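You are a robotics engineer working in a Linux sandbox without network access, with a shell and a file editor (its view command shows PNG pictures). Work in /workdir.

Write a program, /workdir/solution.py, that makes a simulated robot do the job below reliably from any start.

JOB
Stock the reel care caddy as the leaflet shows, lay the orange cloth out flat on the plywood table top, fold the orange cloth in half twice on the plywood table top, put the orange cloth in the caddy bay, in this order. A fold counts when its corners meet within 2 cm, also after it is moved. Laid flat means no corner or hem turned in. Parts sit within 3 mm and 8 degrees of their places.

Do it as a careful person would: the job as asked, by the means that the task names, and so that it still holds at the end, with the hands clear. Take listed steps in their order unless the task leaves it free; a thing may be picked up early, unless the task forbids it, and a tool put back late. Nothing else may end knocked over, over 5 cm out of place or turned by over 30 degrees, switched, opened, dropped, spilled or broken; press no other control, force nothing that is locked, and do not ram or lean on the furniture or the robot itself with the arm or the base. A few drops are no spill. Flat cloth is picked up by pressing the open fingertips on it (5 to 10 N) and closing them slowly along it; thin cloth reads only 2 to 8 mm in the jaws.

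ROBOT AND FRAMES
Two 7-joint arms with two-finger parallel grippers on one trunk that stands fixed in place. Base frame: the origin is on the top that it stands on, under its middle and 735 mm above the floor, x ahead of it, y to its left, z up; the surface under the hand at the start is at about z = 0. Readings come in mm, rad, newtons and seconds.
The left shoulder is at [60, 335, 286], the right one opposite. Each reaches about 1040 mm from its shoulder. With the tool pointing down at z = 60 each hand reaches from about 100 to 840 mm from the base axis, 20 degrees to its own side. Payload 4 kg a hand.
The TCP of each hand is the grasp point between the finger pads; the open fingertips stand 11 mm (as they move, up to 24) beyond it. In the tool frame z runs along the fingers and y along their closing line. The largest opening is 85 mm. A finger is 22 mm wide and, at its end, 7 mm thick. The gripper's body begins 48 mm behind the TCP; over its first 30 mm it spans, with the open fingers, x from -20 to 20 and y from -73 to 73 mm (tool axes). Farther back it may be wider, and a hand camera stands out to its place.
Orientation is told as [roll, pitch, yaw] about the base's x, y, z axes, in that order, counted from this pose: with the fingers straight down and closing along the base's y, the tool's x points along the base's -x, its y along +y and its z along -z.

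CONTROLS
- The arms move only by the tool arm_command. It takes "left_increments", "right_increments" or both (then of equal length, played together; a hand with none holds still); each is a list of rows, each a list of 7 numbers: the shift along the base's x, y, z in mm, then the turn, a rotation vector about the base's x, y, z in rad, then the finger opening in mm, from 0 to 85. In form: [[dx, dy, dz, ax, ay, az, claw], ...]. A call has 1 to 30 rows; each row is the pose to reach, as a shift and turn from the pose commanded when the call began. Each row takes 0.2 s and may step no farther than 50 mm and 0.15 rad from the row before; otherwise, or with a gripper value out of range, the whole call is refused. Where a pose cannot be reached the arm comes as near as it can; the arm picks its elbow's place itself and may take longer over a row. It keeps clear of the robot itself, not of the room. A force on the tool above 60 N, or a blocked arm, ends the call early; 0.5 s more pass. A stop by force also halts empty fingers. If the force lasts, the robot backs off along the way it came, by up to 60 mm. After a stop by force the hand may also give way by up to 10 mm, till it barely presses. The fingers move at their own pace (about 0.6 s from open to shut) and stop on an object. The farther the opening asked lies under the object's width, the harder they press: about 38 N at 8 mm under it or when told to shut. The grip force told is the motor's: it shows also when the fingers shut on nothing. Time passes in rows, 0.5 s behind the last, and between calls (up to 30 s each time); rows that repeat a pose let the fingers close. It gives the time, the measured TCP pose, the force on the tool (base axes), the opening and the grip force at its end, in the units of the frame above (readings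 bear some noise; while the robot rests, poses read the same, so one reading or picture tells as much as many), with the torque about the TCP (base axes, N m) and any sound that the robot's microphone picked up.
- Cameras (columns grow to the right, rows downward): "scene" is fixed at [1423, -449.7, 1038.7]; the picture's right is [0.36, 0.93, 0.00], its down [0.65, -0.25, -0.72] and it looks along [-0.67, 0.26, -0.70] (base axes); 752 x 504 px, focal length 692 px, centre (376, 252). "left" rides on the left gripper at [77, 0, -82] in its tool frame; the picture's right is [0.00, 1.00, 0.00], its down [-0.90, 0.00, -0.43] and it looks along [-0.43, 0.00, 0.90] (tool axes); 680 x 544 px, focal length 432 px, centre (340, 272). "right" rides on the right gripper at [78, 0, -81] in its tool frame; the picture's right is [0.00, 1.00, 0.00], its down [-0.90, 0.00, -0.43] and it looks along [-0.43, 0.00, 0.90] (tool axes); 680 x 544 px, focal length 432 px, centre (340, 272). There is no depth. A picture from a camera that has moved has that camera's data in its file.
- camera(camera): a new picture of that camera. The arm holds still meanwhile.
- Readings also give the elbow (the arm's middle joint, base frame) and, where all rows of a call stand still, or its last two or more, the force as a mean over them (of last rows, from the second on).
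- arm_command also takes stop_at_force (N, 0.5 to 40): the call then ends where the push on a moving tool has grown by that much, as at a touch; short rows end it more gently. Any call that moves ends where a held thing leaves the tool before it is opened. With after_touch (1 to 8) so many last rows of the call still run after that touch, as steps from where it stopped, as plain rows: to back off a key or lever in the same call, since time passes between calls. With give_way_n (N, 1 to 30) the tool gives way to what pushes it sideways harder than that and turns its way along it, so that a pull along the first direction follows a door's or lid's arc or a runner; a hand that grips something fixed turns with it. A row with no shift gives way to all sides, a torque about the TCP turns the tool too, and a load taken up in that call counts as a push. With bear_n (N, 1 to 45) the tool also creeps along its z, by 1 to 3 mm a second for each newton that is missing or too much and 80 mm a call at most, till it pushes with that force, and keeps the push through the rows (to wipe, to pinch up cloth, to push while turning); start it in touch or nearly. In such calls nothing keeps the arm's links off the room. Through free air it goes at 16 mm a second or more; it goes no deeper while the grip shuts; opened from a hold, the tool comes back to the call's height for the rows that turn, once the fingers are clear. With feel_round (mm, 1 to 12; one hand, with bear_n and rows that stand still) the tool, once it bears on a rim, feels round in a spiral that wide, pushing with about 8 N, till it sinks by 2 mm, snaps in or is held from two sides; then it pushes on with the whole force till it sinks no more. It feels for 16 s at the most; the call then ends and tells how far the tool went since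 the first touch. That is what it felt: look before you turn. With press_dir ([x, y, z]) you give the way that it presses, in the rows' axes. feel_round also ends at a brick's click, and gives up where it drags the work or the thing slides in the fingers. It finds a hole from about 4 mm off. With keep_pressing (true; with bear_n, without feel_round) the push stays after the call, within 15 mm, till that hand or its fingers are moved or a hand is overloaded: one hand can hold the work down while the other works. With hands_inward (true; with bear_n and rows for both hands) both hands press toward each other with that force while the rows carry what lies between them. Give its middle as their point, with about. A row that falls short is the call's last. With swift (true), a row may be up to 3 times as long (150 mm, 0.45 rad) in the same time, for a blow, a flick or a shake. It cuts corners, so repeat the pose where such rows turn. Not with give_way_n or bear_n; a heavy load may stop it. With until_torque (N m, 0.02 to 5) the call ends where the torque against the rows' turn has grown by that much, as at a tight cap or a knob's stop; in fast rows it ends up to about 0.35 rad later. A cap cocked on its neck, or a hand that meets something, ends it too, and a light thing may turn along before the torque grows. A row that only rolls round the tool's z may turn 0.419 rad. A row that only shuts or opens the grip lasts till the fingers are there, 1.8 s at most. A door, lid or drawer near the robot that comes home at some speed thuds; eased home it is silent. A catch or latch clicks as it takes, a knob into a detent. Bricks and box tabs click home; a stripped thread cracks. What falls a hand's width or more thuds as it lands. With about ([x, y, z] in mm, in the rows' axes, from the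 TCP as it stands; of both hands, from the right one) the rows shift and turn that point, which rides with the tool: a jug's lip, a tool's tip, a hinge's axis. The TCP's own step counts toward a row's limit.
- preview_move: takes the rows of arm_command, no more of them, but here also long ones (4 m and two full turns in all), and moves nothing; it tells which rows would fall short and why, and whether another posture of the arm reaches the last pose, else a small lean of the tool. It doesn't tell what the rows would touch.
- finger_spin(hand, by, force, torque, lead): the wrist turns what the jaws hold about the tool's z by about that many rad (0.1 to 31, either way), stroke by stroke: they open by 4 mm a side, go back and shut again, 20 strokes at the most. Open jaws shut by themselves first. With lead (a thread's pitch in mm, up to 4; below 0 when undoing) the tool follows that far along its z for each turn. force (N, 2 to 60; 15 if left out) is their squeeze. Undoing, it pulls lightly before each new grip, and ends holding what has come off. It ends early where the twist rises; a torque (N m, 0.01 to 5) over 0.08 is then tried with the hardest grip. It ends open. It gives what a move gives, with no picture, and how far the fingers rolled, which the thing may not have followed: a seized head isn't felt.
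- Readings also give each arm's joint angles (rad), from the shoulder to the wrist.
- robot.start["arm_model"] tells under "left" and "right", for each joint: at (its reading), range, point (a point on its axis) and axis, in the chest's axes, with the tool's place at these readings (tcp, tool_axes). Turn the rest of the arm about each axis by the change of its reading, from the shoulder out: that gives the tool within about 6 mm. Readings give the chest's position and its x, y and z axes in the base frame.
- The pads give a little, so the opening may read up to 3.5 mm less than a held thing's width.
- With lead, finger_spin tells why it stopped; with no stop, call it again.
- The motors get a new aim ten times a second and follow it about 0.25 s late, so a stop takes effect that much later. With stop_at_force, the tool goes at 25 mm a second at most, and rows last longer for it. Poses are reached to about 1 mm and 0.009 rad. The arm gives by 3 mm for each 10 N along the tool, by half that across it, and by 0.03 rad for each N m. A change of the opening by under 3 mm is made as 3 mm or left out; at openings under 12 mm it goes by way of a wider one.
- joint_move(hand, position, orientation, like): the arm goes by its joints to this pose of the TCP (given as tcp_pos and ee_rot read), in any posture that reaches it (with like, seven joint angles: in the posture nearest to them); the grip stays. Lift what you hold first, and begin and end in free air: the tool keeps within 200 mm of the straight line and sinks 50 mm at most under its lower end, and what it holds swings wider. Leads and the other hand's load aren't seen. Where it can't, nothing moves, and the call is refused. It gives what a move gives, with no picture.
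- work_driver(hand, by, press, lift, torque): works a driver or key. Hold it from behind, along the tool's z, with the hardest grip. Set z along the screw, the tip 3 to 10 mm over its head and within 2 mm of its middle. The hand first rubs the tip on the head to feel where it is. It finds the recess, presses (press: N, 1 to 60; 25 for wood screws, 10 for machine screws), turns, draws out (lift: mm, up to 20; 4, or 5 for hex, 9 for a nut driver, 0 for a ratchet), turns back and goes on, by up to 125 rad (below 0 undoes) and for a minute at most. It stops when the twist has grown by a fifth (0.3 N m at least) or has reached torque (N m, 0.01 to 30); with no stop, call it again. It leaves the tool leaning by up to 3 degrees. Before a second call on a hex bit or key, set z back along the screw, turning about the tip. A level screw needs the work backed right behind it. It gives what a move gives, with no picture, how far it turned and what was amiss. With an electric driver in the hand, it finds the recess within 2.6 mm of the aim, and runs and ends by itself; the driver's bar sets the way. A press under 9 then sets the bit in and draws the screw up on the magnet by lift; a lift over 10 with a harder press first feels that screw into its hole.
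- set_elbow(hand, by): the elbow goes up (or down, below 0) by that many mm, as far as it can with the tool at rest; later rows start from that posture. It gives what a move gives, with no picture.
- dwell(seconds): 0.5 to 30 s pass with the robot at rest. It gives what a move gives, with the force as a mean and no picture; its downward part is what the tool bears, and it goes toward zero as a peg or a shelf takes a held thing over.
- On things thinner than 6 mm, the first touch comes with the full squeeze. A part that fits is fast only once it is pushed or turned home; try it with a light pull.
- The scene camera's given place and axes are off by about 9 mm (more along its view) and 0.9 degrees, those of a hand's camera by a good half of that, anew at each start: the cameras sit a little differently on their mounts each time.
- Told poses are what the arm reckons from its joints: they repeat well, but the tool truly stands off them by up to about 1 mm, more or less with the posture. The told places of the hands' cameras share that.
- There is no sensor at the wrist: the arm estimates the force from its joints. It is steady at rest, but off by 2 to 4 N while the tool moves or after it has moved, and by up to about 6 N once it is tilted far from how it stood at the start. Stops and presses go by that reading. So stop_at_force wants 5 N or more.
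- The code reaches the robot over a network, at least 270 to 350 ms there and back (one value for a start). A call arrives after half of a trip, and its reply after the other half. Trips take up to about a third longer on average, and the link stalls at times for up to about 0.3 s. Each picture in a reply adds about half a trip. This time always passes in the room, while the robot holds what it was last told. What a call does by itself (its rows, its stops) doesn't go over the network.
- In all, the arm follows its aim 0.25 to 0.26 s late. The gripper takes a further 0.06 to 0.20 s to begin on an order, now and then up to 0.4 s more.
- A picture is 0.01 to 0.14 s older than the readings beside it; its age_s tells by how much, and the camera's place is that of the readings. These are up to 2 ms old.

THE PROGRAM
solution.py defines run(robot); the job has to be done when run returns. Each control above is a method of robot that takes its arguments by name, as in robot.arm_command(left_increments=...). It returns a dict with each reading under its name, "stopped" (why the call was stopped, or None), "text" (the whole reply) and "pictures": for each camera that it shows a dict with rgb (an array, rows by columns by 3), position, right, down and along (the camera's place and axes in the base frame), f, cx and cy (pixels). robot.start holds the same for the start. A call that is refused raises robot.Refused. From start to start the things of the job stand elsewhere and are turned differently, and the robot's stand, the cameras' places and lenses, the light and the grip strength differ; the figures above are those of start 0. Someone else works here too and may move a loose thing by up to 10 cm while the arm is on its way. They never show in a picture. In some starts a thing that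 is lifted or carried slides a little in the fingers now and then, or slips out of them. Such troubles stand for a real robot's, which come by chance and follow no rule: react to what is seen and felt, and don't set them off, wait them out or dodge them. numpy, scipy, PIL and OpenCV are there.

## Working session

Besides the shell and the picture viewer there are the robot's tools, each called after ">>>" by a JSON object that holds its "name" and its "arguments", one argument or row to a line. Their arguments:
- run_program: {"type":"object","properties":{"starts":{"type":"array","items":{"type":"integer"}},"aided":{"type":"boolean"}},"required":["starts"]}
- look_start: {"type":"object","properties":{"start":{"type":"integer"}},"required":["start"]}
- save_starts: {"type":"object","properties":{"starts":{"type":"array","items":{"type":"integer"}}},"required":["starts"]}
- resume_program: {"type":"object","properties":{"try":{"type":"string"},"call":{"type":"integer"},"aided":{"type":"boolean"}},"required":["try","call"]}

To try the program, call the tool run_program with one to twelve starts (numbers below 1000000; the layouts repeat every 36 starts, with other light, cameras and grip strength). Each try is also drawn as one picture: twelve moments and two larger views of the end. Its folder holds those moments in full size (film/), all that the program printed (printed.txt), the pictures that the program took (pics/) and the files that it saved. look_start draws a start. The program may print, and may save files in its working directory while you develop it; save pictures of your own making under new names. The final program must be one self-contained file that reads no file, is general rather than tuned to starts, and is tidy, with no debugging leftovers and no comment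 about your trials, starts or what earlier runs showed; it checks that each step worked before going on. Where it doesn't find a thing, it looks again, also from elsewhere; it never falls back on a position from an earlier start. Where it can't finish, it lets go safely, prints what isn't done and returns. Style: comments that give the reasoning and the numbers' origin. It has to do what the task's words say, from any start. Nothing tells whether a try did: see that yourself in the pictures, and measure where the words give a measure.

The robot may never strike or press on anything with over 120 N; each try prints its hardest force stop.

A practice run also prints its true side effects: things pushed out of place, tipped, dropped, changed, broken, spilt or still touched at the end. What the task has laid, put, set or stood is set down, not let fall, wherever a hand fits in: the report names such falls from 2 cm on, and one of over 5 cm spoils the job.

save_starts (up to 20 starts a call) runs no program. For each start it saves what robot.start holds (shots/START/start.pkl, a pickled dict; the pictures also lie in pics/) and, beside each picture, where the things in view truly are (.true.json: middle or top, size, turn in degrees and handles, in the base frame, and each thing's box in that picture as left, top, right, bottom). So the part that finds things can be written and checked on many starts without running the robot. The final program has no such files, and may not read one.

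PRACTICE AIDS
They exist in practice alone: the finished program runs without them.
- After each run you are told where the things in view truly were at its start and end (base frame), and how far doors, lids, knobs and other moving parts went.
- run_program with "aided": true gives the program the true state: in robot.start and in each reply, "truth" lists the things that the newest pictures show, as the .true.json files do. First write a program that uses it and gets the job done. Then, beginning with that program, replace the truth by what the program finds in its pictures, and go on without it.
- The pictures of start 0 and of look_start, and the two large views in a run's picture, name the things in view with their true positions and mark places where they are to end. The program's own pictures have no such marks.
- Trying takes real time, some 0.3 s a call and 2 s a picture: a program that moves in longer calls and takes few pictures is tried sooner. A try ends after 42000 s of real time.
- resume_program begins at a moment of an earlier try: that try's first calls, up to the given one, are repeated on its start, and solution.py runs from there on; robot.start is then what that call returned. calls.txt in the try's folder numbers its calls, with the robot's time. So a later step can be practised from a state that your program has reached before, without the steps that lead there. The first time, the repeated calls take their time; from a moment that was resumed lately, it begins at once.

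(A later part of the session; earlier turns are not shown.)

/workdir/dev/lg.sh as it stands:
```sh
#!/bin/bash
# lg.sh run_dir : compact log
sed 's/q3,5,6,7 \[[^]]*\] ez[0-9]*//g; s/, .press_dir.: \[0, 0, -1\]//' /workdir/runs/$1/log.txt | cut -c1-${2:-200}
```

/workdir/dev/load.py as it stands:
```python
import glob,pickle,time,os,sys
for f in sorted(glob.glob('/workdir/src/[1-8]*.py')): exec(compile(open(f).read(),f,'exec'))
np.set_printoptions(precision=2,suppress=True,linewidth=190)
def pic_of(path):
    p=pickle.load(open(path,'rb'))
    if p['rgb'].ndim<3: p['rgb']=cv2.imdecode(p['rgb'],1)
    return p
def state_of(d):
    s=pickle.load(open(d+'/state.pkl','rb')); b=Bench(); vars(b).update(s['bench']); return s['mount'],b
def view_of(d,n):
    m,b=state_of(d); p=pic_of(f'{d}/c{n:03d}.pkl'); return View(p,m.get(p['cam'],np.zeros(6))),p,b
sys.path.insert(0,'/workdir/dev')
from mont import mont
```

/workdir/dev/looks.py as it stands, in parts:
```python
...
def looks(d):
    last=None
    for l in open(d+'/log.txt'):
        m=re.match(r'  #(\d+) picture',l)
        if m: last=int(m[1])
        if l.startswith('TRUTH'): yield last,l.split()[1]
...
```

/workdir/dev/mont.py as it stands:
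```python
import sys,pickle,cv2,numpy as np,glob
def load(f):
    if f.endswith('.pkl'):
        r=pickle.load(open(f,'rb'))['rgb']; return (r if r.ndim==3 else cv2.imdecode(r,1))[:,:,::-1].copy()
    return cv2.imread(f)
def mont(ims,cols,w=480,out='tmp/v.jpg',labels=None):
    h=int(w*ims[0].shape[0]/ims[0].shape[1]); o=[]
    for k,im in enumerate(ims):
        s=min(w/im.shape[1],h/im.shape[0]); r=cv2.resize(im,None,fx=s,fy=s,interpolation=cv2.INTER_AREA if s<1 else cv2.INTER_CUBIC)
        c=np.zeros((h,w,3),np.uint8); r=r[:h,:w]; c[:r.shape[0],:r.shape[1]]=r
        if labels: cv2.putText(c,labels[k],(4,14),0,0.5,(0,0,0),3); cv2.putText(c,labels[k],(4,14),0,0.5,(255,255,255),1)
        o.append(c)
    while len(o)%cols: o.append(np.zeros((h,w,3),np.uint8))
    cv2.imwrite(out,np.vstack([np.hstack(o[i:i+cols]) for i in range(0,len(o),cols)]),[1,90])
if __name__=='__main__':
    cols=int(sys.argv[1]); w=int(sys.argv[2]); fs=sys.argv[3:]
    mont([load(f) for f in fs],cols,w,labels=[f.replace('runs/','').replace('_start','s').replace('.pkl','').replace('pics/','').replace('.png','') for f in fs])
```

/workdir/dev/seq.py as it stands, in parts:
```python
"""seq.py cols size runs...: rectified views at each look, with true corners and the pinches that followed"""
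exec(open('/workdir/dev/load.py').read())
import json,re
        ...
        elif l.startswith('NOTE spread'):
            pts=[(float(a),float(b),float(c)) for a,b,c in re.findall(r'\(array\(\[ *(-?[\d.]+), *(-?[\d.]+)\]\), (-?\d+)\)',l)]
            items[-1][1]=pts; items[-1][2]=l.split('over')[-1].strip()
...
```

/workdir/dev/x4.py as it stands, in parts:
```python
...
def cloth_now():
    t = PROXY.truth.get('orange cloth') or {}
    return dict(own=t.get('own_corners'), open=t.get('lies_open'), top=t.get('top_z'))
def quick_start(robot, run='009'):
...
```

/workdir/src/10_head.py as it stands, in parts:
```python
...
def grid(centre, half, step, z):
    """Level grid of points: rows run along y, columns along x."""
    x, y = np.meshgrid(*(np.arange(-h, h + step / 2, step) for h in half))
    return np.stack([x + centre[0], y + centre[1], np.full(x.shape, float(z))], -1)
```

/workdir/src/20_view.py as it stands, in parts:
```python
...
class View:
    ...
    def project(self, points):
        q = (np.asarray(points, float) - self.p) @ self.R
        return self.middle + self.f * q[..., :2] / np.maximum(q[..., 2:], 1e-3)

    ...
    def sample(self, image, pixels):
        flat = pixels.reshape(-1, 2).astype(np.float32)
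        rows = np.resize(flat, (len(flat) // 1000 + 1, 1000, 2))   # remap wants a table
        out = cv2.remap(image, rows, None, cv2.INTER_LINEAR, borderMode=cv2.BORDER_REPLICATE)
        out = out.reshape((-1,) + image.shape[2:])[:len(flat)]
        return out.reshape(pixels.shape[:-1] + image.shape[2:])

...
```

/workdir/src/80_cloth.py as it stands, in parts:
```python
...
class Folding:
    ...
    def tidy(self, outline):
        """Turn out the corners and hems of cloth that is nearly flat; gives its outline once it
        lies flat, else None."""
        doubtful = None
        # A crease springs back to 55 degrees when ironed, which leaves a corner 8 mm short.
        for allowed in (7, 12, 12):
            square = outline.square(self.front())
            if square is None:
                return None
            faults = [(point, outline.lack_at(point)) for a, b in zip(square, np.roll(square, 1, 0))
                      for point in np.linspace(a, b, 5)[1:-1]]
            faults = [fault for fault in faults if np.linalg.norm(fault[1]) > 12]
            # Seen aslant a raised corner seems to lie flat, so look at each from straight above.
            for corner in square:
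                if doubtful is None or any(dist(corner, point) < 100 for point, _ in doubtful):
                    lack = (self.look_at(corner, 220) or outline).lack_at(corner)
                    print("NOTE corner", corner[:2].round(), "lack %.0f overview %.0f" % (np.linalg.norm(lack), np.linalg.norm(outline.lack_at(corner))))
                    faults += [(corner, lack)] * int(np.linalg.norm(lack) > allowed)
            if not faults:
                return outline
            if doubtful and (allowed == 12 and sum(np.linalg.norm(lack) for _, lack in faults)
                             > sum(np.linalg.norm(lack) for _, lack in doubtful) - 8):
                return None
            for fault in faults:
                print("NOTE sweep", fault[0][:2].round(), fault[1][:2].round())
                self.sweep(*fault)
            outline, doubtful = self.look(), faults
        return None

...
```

View /workdir/tmp/v.jpg

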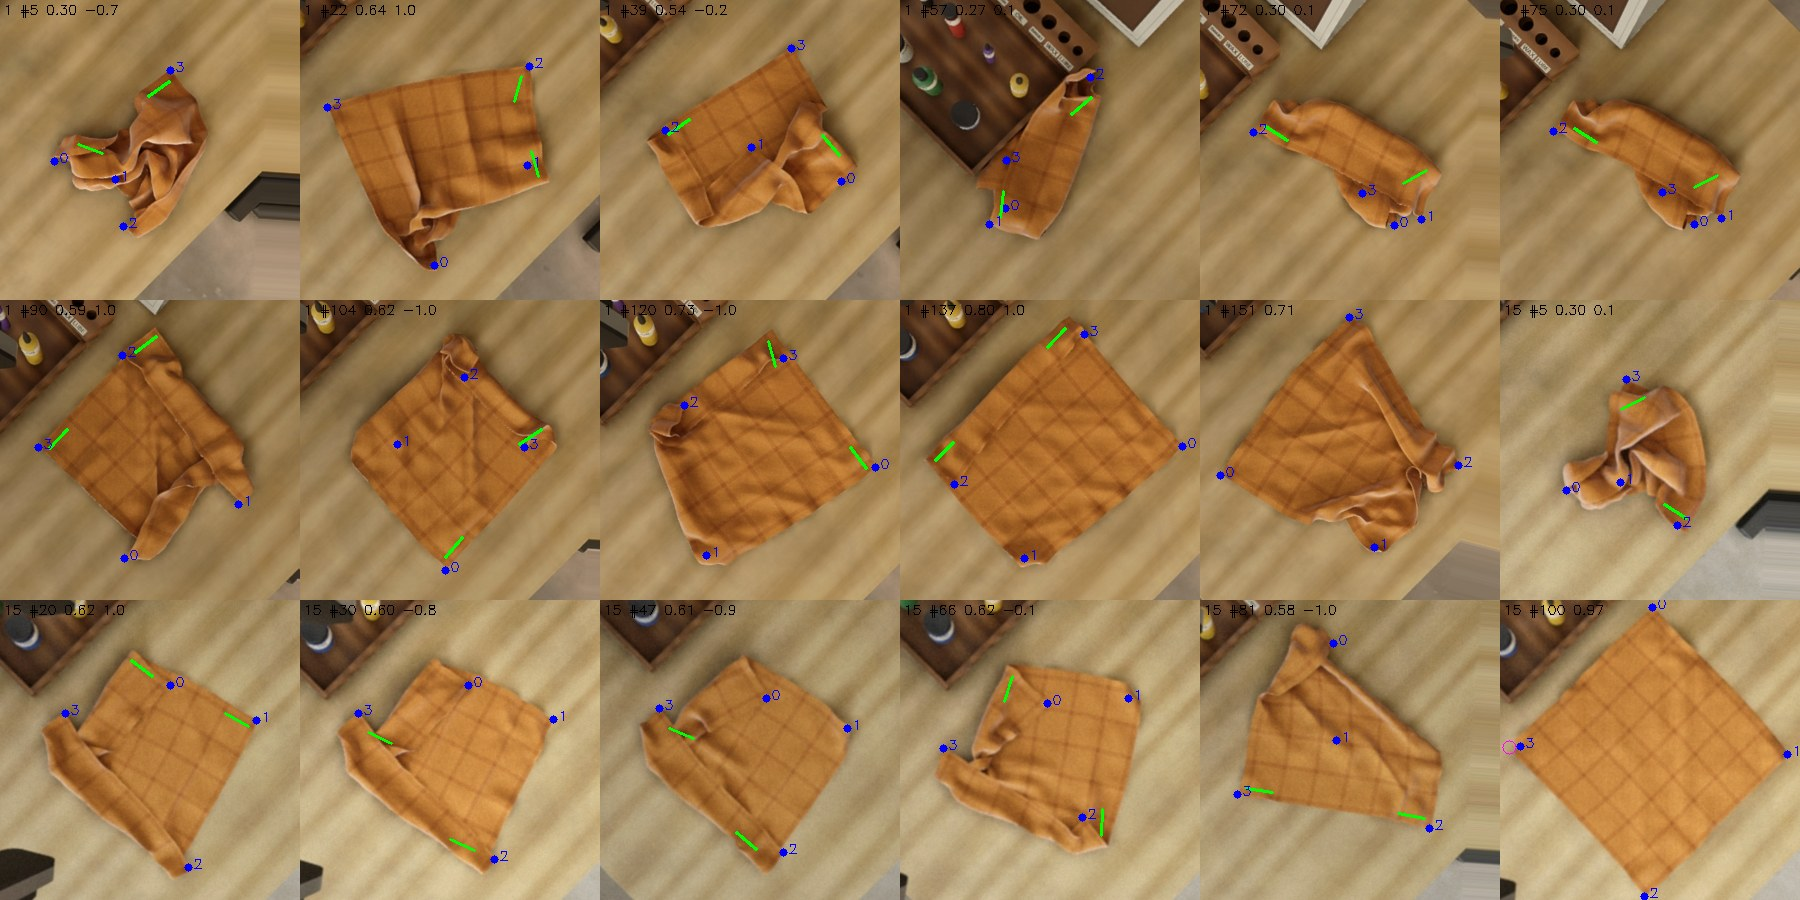

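```bash
cd /workdir && python3 dev/seq.py 7 270 029_start0 029_start3 029_start2:0-12 029_start24:0-9
```

```text
(no output)
```

View /workdir/tmp/v.jpg

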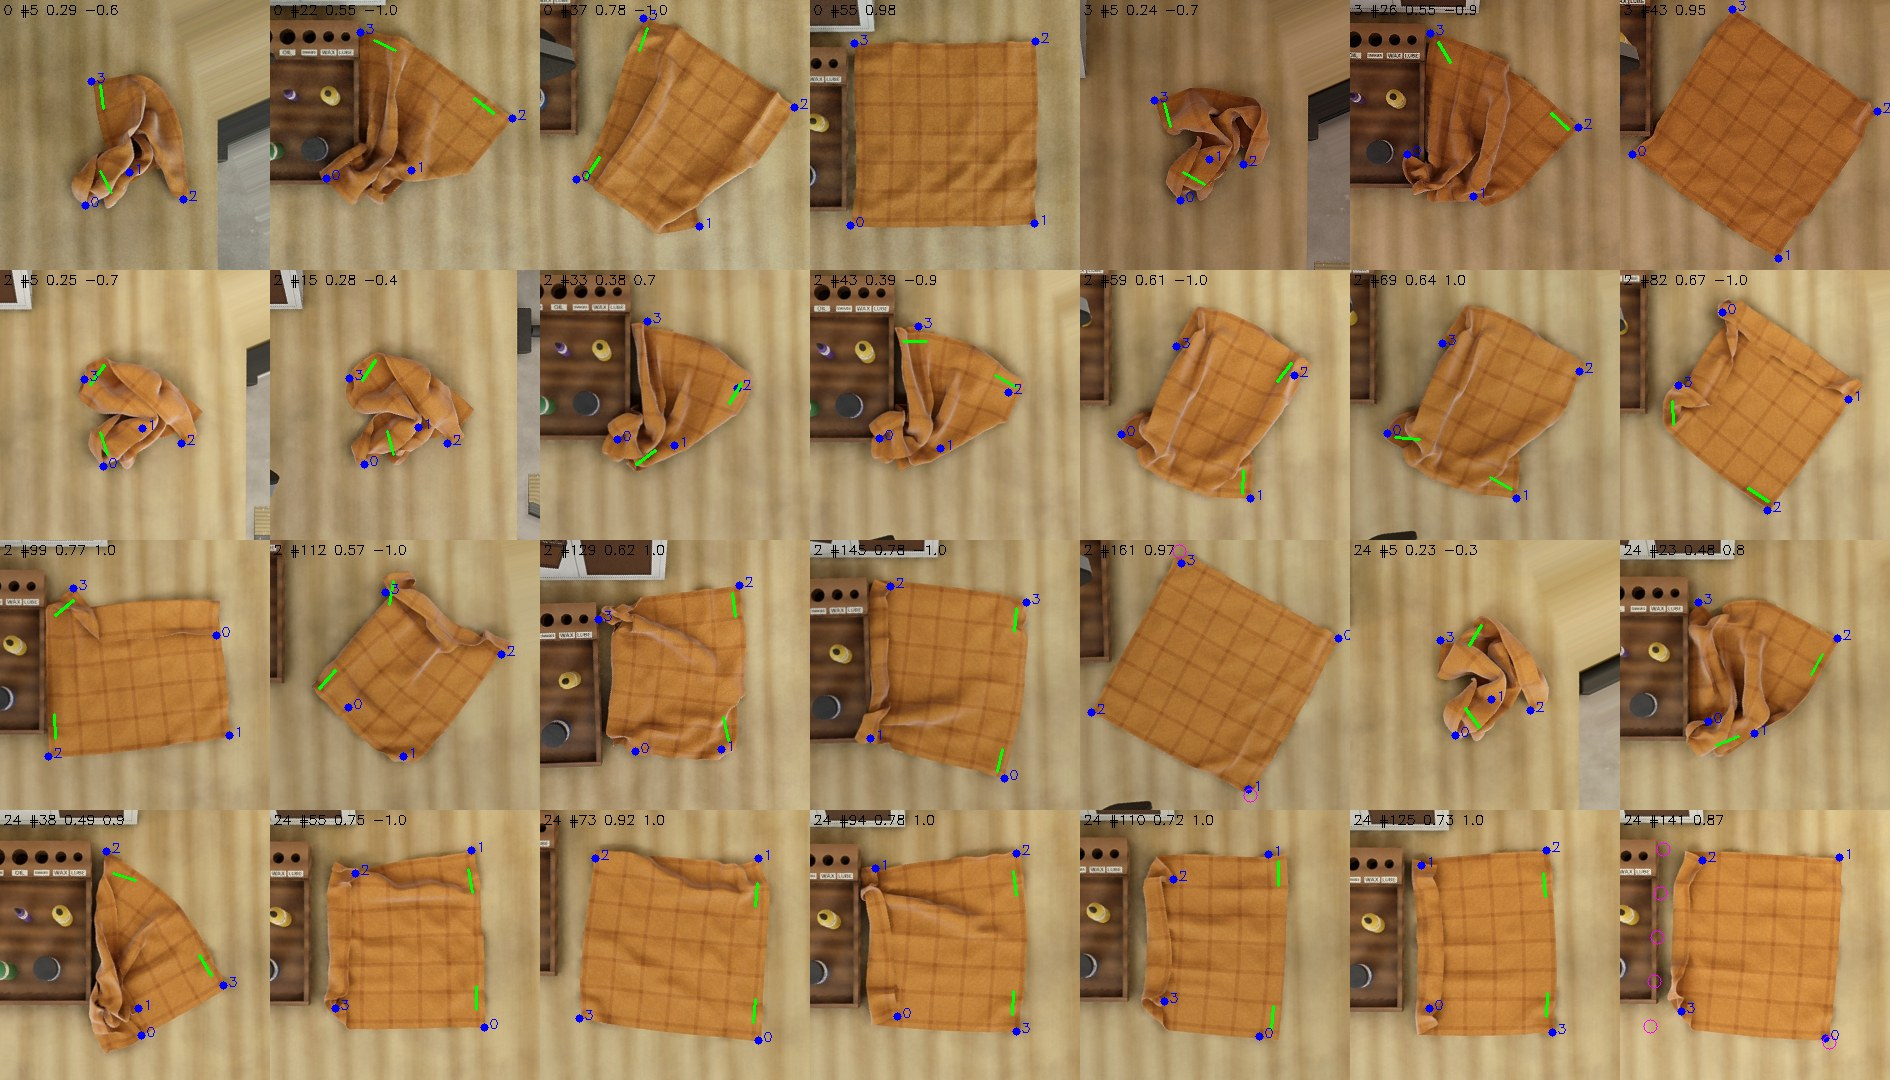

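```bash
cd /workdir && python3 dev/seq.py 7 270 029_start6:0-10 029_start7:0-8 029_start33:0-6 029_start31
```

```text
(no output)
```

View /workdir/tmp/v.jpg

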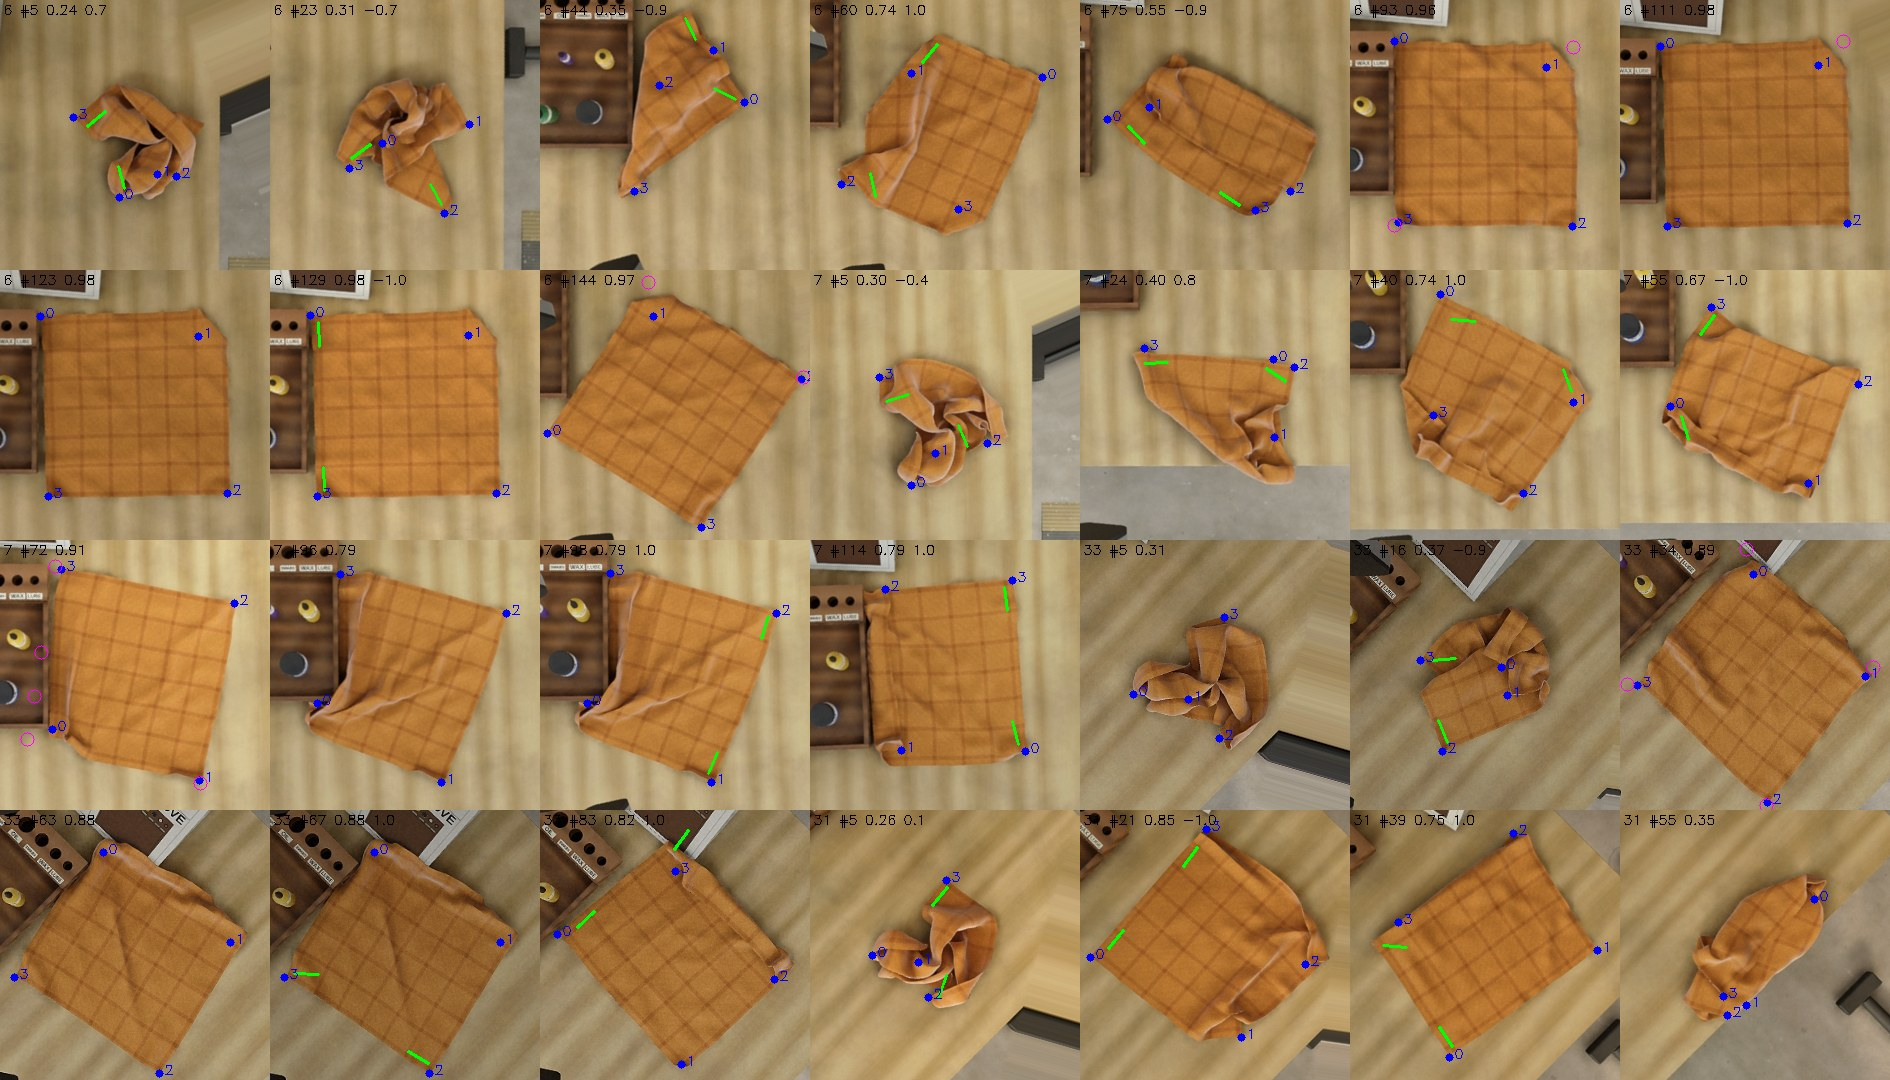

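```bash
cd /workdir && for s in 0 3; do echo == $s; dev/lg.sh 029_start$s 230 | grep -v "^EV" | sed -n '/NOTE fold/,$p' | head -24; done; echo == 4;  dev/lg.sh 029_start4 230 | grep -v "^EV" | grep -B8 -A1 REFUSED
```

```text
== 0
NOTE fold 2.64 [[751.42, 122.62, 24.93, -1.58, -0.0, -0.24, 40.0], [749.42, -139.75, 24.1, -1.58, 0.0, 0.12, 40.0]] Lane(middle=array([ 390., -190.,    0.]), heading=np.float64(0.0), trail=array([-0., -1., -0.]))
  #64 190s/1507r   | l [752.  123.3  94.7] F[ 1 -2  0] w39.5 g0  | r [ 749.1 -140.1   93.8] F[-1  1  2] w40.2 g0 
  #65 191s/1512r   | l [751.6 122.6  47. ] F[0 0 0] w39.5 g0  | r [ 749.1 -139.    46.1] F[0 1 1] w40.2 g0 
  #66 193s/1518r   | l [751.  122.5  30.3] F[ 0 -1 -1] w39.5 g0  | r [ 749.5 -140.7   29.4] F[-1  2  1] w40.2 g0 
  #67 198s/1568r  {'bear_n': 8} | l [752.7 121.4  27.2] F[ 0 -1  8] w2.4 g37  | r [ 750.9 -139.2   25.9] F[-2  1  8] w2.1 g38 
  #68 199s/1586r   | l [750.9 122.   31.4] F[ 1 -2 -1] w2.1 g38  | r [ 750.  -140.7   30.6] F[ 1  3 -1] w2.1 g38 
  #69 206s/1681r   | l [ 449.3 -156.8  204.8] F[ 2 -3 -1] w2.1 g38  | r [ 650.5 -326.6  205.8] F[1 2 1] w2.1 g38 
  #70 210s/1729r   | l [ 279.6 -389.9  204.1] F[ 0  0 -1] w2.4 g38  | r [ 532.4 -422.3  205. ] F[2 1 1] w2.1 g38  TXT: left hand out of reach, approached as far as the arm can: row 15 (row 15: the arm would meet the other arm; sho
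  #71 211s/1745r dwell {'seconds': 0.5}
  #72 214s/1775r   | l [ 274.3 -381.9  189.8] F[ 0  0 -1] w2.4 g38  | r [ 529.1 -401.   183. ] F[ 0  0 -1] w2.1 g38  TXT: left hand out of reach, approached as far as the arm can: row 2 (row 2: the arm would meet the other arm; sh
  #73 216s/1793r   | l [ 274.8 -370.   289.7] F[ 0 -2 -1] w20.3 g0  | r [ 528.9 -388.9  283.6] F[0 0 0] w19.9 g0 
  #74 221s/1804r   | l [379.7 400.2 449.7] F[-2 -1 -1] w85.0 g0 
  #75 224s/1811r   | r [ 329.4 -266.4  255.5] F[0 0 2] w85.0 g0 
  #76 picture right
  #77 229s/1823r   | l [380.2 400.6 450.8] F[ 0 -1  0] w85.0 g0  | r [675.  -67.4 490. ] F[-1  1  2] w85.0 g0 
  #78 picture right
  #79 232s/1831r   | l [379.9 399.9 450.2] F[ 0 -1 -2] w85.0 g0  | r [ 694.5 -266.6  492.3] F[1 2 1] w85.0 g0 
  #80 picture right
  #81 235s/1842r   | l [695.4 261.8 491.3] F[ 0 -1 -2] w85.0 g0  | r [ 379.9 -400.1  450.2] F[0 0 2] w85.0 g0 
  #82 picture left
  #83 239s/1853r   | l [379.2 400.2 449.6] F[ 0 -2  0] w85.0 g0  | r [ 349.5 -272.7  494. ] F[-1  1  1] w85.0 g0 
  #84 picture right
  #85 244s/1866r   | l [379.6 400.4 450.3] F[ 0 -2 -1] w85.0 g0  | r [ 63.7 -67.7 497. ] F[0 1 1] w85.0 g0 
  #86 picture right
== 3
NOTE fold 3.6 [[652.37, -56.66, 25.41, -0.62, 0.3, -0.21, 40.0], [859.25, -204.26, 25.27, -0.62, 0.5, -0.35, 40.0]] Lane(middle=array([ 390., -310.,    0.]), heading=np.float64(0.0), trail=array([0., 1., 0.]))
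  #52 148s/1218r   | l [651.5 -57.2  84.9] F[ 1 -1  0] w85.3 g0  | r [ 859.2 -204.    86.6] F[ 0  1 -2] w85.3 g0 
  #53 150s/1224r   | l [652.2 -56.3  37.8] F[ 1 -1  1] w85.3 g0  | r [ 859.7 -203.8   38.6] F[ 2 -1  0] w85.3 g0 
  #54 152s/1232r   | l [652.2 -56.9  19.6] F[ 2 -1  2] w85.3 g0  | r [ 858.8 -204.7   20.5] F[ 0 -2  1] w85.3 g0 
  #55 157s/1290r  {'bear_n': 8} | l [654.5 -58.7  26.7] F[ 0 -2  8] w2.9 g38  | r [ 861.7 -204.2   27.3] F[-1 -4  8] w3.2 g28 
  #56 158s/1309r   | l [652.8 -56.7  32.7] F[ 2 -2  0] w2.9 g37  | r [ 858.8 -205.    28.8] F[ 1 -1 -3] w3.2 g29 
  #57 165s/1423r   | l [323.2 -68.9 205.2] F[2 0 1] w2.9 g37  | r [580.1 -94.9 205.6] F[ 4 -3  1] w3.2 g28 
  #58 167s/1458r   | l [259.4 -71.8 189.7] F[2 0 1] w2.9 g37  | r [519.8 -72.  189.7] F[ 1 -2  1] w3.2 g28 
  #59 168s/1487r dwell {'seconds': 0.5}
  #60 173s/1571r   | l [ 260.6 -310.2   37.6] F[2 0 1] w2.9 g38  | r [ 519.5 -310.4   38.1] F[1 0 0] w3.2 g29 
  #61 175s/1596r   | l [ 260.7 -321.5   57.9] F[2 0 0] w19.4 g0  | r [ 520.  -322.1   74.2] F[ 2 -1 -1] w20.5 g0  TXT: left hand out of reach, approached as far as the arm can: row 4 (row 4: the arm would meet the other arm; short
  #62 176s/1607r   | l [ 260.5 -321.7   67.4] F[2 0 0] w19.4 g0  | r [ 520.  -322.4  101.9] F[ 0 -1 -2] w20.5 g0  TXT: left hand out of reach, approached as far as the arm can: row 1 (row 1: the arm would meet the other arm; short
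  #63 178s/1613r   | l [ 261.  -321.    83.7] F[2 1 0] w85.3 g0  | r [ 519.4 -322.3  116.5] F[ 2 -3  1] w85.3 g0  TXT: left hand out of reach, approached as far as the arm can: row 1 (row 1: the arm would meet the other arm; short
  #64 179s/1616r   | l [ 260.9 -321.2   87.9] F[1 0 0] w85.3 g0  | r [ 520.5 -322.9  122.7] F[ 1 -1 -1] w85.3 g0  TXT: left hand out of reach, approached as far as the arm can: row 1 (row 1: the arm would meet the other arm; short
  #65 180s/1619r   | l [ 260.5 -321.4   93.8] F[ 1  0 -1] w85.3 g0  | r [ 519.5 -322.7  130. ] F[ 1 -1 -2] w85.3 g0  TXT: left hand out of reach, approached as far as the arm can: row 1 (row 1: the arm would meet the other arm; sh
  #66 181s/1623r   | l [ 260.6 -321.6   97.7] F[ 1 -1 -1] w85.3 g0  | r [ 519.5 -322.7  130.4] F[ 2  0 -1] w85.3 g0  TXT: left hand out of reach, approached as far as the arm can: row 1 (row 1: the arm would meet the other arm; sh
  #67 182s/1627r   | l [ 260.6 -321.4   97.4] F[ 1 -1 -1] w85.3 g0  | r [ 519.5 -322.7  130.3] F[ 2  0 -1] w85.3 g0  TXT: left hand out of reach, approached as far as the arm can: row 1 (row 1: the arm would meet the other arm; sh
  #68 183s/1631r   | l [ 260.6 -321.4   97.5] F[ 1 -1 -1] w85.3 g0  | r [ 519.5 -322.7  130.3] F[ 2  0 -1] w85.3 g0  TXT: left hand out of reach, approached as far as the arm can: row 1 (row 1: the arm would meet the other arm; sh
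  #69 184s/1635r   | l [ 260.6 -321.4   97.4] F[ 1 -1 -1] w85.3 g0  | r [ 519.5 -322.7  130.3] F[ 2  0 -1] w85.3 g0  TXT: left hand out of reach, approached as far as the arm can: row 1 (row 1: the arm would meet the other arm; sh
  #70 185s/1638r   | l [ 260.6 -321.4   97.4] F[ 1 -1 -1] w85.3 g0  | r [ 519.5 -322.7  130.3] F[ 2  0 -1] w85.3 g0  TXT: left hand out of reach, approached as far as the arm can: row 1 (row 1: the arm would meet the other arm; sh
  #71 186s/1642r   | l [ 260.6 -321.4   97.5] F[ 1 -1 -1] w85.3 g0  | r [ 519.5 -322.7  130.3] F[ 2  0 -1] w85.3 g0  TXT: left hand out of reach, approached as far as the arm can: row 1 (row 1: the arm would meet the other arm; sh
  #72 188s/1646r   | l [ 260.6 -321.4   97.5] F[ 1 -1 -1] w85.3 g0  | r [ 519.5 -322.7  130.3] F[ 2  0 -1] w85.3 g0  TXT: left hand out of reach, approached as far as the arm can: row 1 (row 1: the arm would meet the other arm; sh
  #73 189s/1650r   | l [ 260.6 -321.4   97.5] F[ 1 -1 -1] w85.3 g0  | r [ 519.5 -322.7  130.3] F[ 2  0 -1] w85.3 g0  TXT: left hand out of reach, approached as far as the arm can: row 1 (row 1: the arm would meet the other arm; sh
Traceback (most recent call last):
== 4
  #26 87s/808r  {'bear_n': 8} | l [637.8  52.9  27.7] F[-5  0  7] w5.2 g27  | r [758.2   9.5  28.6] F[ 2 -2  8] w3.2 g8 
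  #27 88s/830r   | l [637.2  54.9  34.2] F[-2  0  0] w5.2 g27  | r [753.4  10.7  31.3] F[ 1 -1 -1] w2.3 g6 
  #28 89s/854r   | l [634.8  50.7  55.1] F[-4  6  0] w4.9 g27  | r [756.2   6.8  53.3] F[ 2 -4 -1] w2.3 g6  TXT: left hand out of reach, approached as far as the arm can: row 3 (row 3: the arm would meet the other arm; short by 9.
  #29 92s/886r  {'stop_at_force': 6} | l [629.2  49.8  79.4] F[ 2  0 -2] w5.2 g26  | r [758.1  10.7  74.9] F[-3  0  1] w2.9 g6  STOP: stopped in row 2 (left hand): the force on the tool changed by as much as was asked (hand on the
  #30 93s/908r  {'stop_at_force': 6} | l [628.2  49.4  89.9] F[ 2  0 -3] w5.2 g27  | r [757.6  12.6  84.4] F[-3  1  0] w2.9 g6  STOP: stopped in row 1 (left hand): the force on the tool changed by as much as was asked; the command
  #31 95s/933r  {'stop_at_force': 6} | l [626.6  49.5 103.5] F[ 2  0 -2] w5.2 g27  | r [756.6  14.4  97. ] F[-3  2  0] w2.9 g7  STOP: stopped in row 1 (left hand): the force on the tool changed by as much as was asked; the command
NOTE stretch 128 2.8
  #32 97s/956r   | l [626.5  49.  154.6] F[ 0 -3  0] w5.2 g26  | r [755.1  12.2 161. ] F[-1  1 -2] w2.9 g6  TXT: left hand out of reach, approached as far as the arm can: row 3 (row 3: the arm would meet the other arm; short by 12
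  #REFUSED arm_command row 1 steps farther than a row can; nothing moved
Traceback (most recent call last):
```

```bash
cd /workdir && grep -h "NOTE stretch" runs/029_*/log.txt | awk '{printf "%s/%s ", $3,$4}'; echo; grep -h -o "STOP: .\{0,60\}" runs/029_*/log.txt | sed 's/[0-9.]\+/N/g' | sort | uniq -c | sort -rn; grep -h -o "TXT: .\{0,90\}" runs/029_*/log.txt | sed 's/[0-9.]\+/N/g' | sort | uniq -c | sort -rn | head; dev/lg.sh 029_start15 230 | grep -v "^EV" | sed -n '/NOTE fold/,$p' | head -40
```

```text
175/3.2 167/2.7 214/4.2 169/3.1 90/2.9 305/0.2 174/3.7 162/5.4 174/3.3 178/5.0 173/3.9 220/3.9 236/2.8 189/2.7 172/3.7 292/2.8 218/2.5 167/3.8 168/2.5 144/2.9 204/3.3 198/3.0 183/2.7 160/2.8 190/2.9 217/3.6 149/2.6 216/5.4 178/3.5 173/2.8 170/2.5 188/2.9 218/2.9 183/3.3 208/2.5 230/3.3 233/2.8 154/2.8 398/0.5 237/3.8 217/3.9 181/3.9 198/0.8 197/2.7 187/2.8 249/-0.4 135/2.6 128/2.8 184/3.2 154/3.6 337/2.9 155/2.5 220/2.5 219/3.2 189/3.2 195/2.6 188/2.7 263/0.7 289/-0.7 126/2.9 229/3.9 158/3.3 219/2.9 199/2.6 171/2.7 184/2.8 241/3.3 218/3.7 202/3.1 219/3.1 
     64 STOP: stopped in row N (right hand): the force on the tool changed
     62 STOP: stopped in row N (left hand): the force on the tool changed 
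      2 STOP: stopped in row N (left hand): the held thing left the tool; 
      2 STOP: stopped in row N (left hand): the arm was blocked (hand on t
      1 STOP: stopped in row N (right hand): the held thing left the tool
      1 STOP: stopped in row N (left hand): the arm was blocked (upper ar
      1 STOP: stopped in row N (left hand): the arm was blocked (arm near 
     29 TXT: left hand out of reach, approached as far as the arm can: row N (row N: the arm would meet
      5 TXT: left hand out of reach, approached as far as the arm can: row N (row N: the arm would me
      4 TXT: right hand out of reach, approached as far as the arm can: row N (row N: the arm would mee
      2 TXT: left hand out of reach, approached as far as the arm can: row N (row N: joint N at its end
      1 TXT: right hand out of reach, approached as far as the arm can: row N (row N: joint N at its 
NOTE fold 2.8 [[441.55, -272.72, 24.1, -0.81, 0.08, -0.09, 40.0], [622.13, -462.68, 22.92, -0.81, 0.0, 0.0, 40.0]] Lane(middle=array([ 490., -330.,    0.]), heading=np.float64(-1.8325957145940461), trail=array([ 0.97, -0.26,  0.  
  #119 349s/2733r   | l [ 440.9 -273.    93.9] F[ 2 -2  0] w40.0 g0  | r [ 622.6 -462.9   92.1] F[ 1 -1  0] w39.6 g0 
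  #120 350s/2737r   | l [ 442.6 -272.1   46.3] F[ 1 -1  0] w40.0 g0  | r [ 621.9 -462.6   45.3] F[-1 -2  0] w39.6 g0 
  #121 352s/2746r   | l [ 441.3 -272.8   29. ] F[ 2 -1  0] w40.0 g0  | r [ 621.9 -462.9   27.6] F[ 0 -1  0] w39.6 g0 
  #122 366s/2905r  {'bear_n': 8} | l [ 442.6 -275.    25.9] F[ 2 -1  8] w2.0 g40  | r [ 623.6 -464.    25.6] F[ 0 -3  8] w2.3 g30 
  #123 368s/2923r   | l [ 441.3 -272.4   29.8] F[ 2 -1  0] w2.0 g40  | r [ 622.1 -462.7   31.6] F[ 0 -1 -1] w2.3 g29 
  #124 375s/3011r   | l [ 738.6 -260.3  186.7] F[ 0 -2  1] w2.0 g39  | r [ 685.4 -518.9  189.5] F[ 0 -1 -1] w2.3 g29 
  #125 376s/3026r dwell {'seconds': 0.5}
  #126 381s/3091r   | l [ 523.3 -202.6   38.3] F[ 2 -2  1] w2.0 g39  | r [ 456.1 -458.9   38.7] F[ 1 -1 -1] w2.3 g30 
  #127 384s/3118r   | l [ 511.8 -199.6  138.1] F[ 2  0 -1] w20.0 g0  | r [ 444.5 -455.4  138.2] F[ 1 -1 -1] w20.3 g0 
  #128 389s/3133r   | l [379.9 400.2 449.4] F[ 1 -2  0] w84.8 g0  | r [ 471.6 -343.8  253.7] F[ 1 -2 -2] w85.1 g0 
  #129 picture right
  #130 392s/3144r   | l [379.9 400.  450.3] F[ 2 -2  0] w84.8 g0  | r [ 458.2 -338.9  494.1] F[ 2  0 -2] w85.1 g0 
  #131 picture right
NOTE fold 2.01 [[498.31, -329.28, 15.88, -0.27, 0.47, -0.13, 85.0], [602.08, -358.23, 13.26, -0.27, -0.12, 0.03, 85.0]] Lane(middle=array([ 550., -250.,    0.]), heading=np.float64(-0.5235987755982988), trail=array([-0.5 , -0.87, 
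  #132 398s/3162r   | l [ 498.2 -329.5   85.8] F[ 1 -2  1] w84.8 g0  | r [ 601.7 -358.    83.4] F[-1 -2  0] w85.1 g0 
  #133 400s/3166r   | l [ 498.1 -329.2   37.9] F[ 1 -1  0] w84.8 g0  | r [ 602.4 -358.3   35. ] F[-1 -1  0] w85.1 g0 
  #134 402s/3176r   | l [ 498.5 -329.5   21. ] F[ 1 -1  1] w84.8 g0  | r [ 602.6 -358.5   18.5] F[ 0 -2  0] w85.1 g0 
  #135 412s/3336r  {'bear_n': 8} | l [ 500.5 -331.    27.6] F[ 0 -1  8] w7.9 g4  | r [ 604.1 -359.2   27.4] F[ 1 -2  7] w7.2 g12 
  #136 414s/3365r   | l [ 498.2 -329.4   33. ] F[ 0 -1  3] w3.6 g33  | r [ 602.4 -357.5   34.3] F[ 0 -2 -2] w5.6 g6 
  #137 419s/3450r   | l [ 389.8 -410.2  172.3] F[1 0 0] w3.2 g32  | r [ 482.9 -466.   171.9] F[-1 -1  1] w5.6 g5 
  #138 420s/3471r dwell {'seconds': 0.5}
  #139 424s/3541r   | l [ 500.2 -222.    39.2] F[ 0 -2  2] w3.2 g32  | r [ 593.2 -274.9   38.4] F[-1 -2 -1] w5.6 g5 
  #140 427s/3568r   | l [ 506.6 -210.9  138.5] F[ 2 -1 -1] w42.5 g0  | r [ 599.3 -264.6  139.4] F[ 0 -1 -2] w42.5 g0 
  #141 432s/3581r   | l [379.1 399.9 450.3] F[ 2 -3 -1] w85.1 g0  | r [ 468.1 -293.1  174.6] F[ 2 -2 -1] w84.8 g0 
  #142 picture right
  #143 436s/3593r   | l [380.2 399.7 450. ] F[ 1 -2 -1] w85.1 g0  | r [ 431.1 -293.5  494.4] F[ 2 -1 -3] w84.8 g0 
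  #144 picture right
NOTE stow 0.02 [[558.48, -246.19, 12.0, -0.5, 0.0, 0.0, 85.0]] Lane(middle=array([ 550., -250.,    0.]), heading=np.float64(-0.5235987755982988), trail=array([-0.5 , -0.87,  0.  ]))
  #145 440s/3606r   | l [380.3 399.6 450.1] F[ 1 -2 -1] w85.1 g0  | r [ 557.9 -246.6   81.6] F[ 1 -1  1] w84.8 g0 
  #146 442s/3611r   | r [ 559.2 -246.3   34.2] F[0 0 1] w84.8 g0 
  #147 444s/3619r   | r [ 558.8 -246.    17.2] F[1 0 0] w84.8 g0 
  #148 450s/3691r  {'bear_n': 8} | r [ 559.6 -245.3   27.6] F[-2 -1  8] w4.0 g40 
  #149 451s/3714r   | r [ 558.  -245.9   34.1] F[ 0 -1 -2] w4.0 g40 
  #150 456s/3798r   | r [ 470.2 -388.8  152.2] F[ 0  0 -1] w4.0 g40 
  #151 458s/3820r dwell {'seconds': 0.5}
  #152 461s/3881r   | r [ 550.1 -249.2   37.8] F[ 0 -1 -2] w4.0 g40 
  #153 464s/3913r   | r [ 550.2 -250.2  138.1] F[ 0 -1  0] w60.5 g0 
  #154 468s/3921r   | l [380.2 400.7 450.1] F[ 1 -2 -1] w85.1 g0  | r [ 478.  -277.2  175.4] F[ 2  0 -2] w85.1 g0 
  #155 picture right
```

```bash
cd /workdir && cat > dev/t24.py <<'E'
exec(open('/workdir/dev/load.py').read())
import re
ims=[]; seen=set()
for r in sys.argv[1:]:
    d='runs/'+r; n=0
    for l in open(d+'/log.txt'):
        m=re.match(r'  #(\d+) picture',l)
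        if m: n=int(m[1])
        if l.startswith('NOTE corner'):
            x,y,lack,ov=[float(a) for a in re.findall(r'-?[\d.]+',l)]
            v,p,b=view_of(d,n); t=[t for t in p['truth'] if t['name']=='orange cloth']
            if not t: continue
            o=np.array(t[0]['own_corners']); k=np.linalg.norm(o[:,:2]-[x,y],axis=1).argmin()
            key=(r,k,*(o[k]//3))
            if key in seen: continue
            seen.add(key)
            cells=grid((x,y),(60,60),120/170,2)[:170,:170]; im=np.ascontiguousarray(v.sample(v.rgb,v.project(cells)))
            px=lambda q:tuple(((np.array(q[:2])-cells[0,0,:2])*170/120).astype(int).tolist())
            cv2.circle(im,px(o[k]),2,(0,0,255),-1); cv2.circle(im,px((x,y)),2,(255,0,255),-1); im=np.ascontiguousarray(im[::-1])
            cv2.putText(im,'%s#%d c%d z%d'%(r[9:],n,k,o[k,2]),(2,12),0,0.45,(0,0,0),1); cv2.putText(im,'lack %d/%d'%(lack,ov),(2,165),0,0.45,(0,0,0),1); ims.append(im)
while len(ims)%10: ims.append(ims[0]*0)
cv2.imwrite('tmp/v.jpg',np.vstack([np.hstack(ims[k:k+10]) for k in range(0,len(ims),10)])[...,::-1],[1,90])
E
python3 dev/t24.py 029_start0 029_start3 029_start15 029_start2 029_start6 029_start33 029_start7 029_start24
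```

```text
(no output)
```

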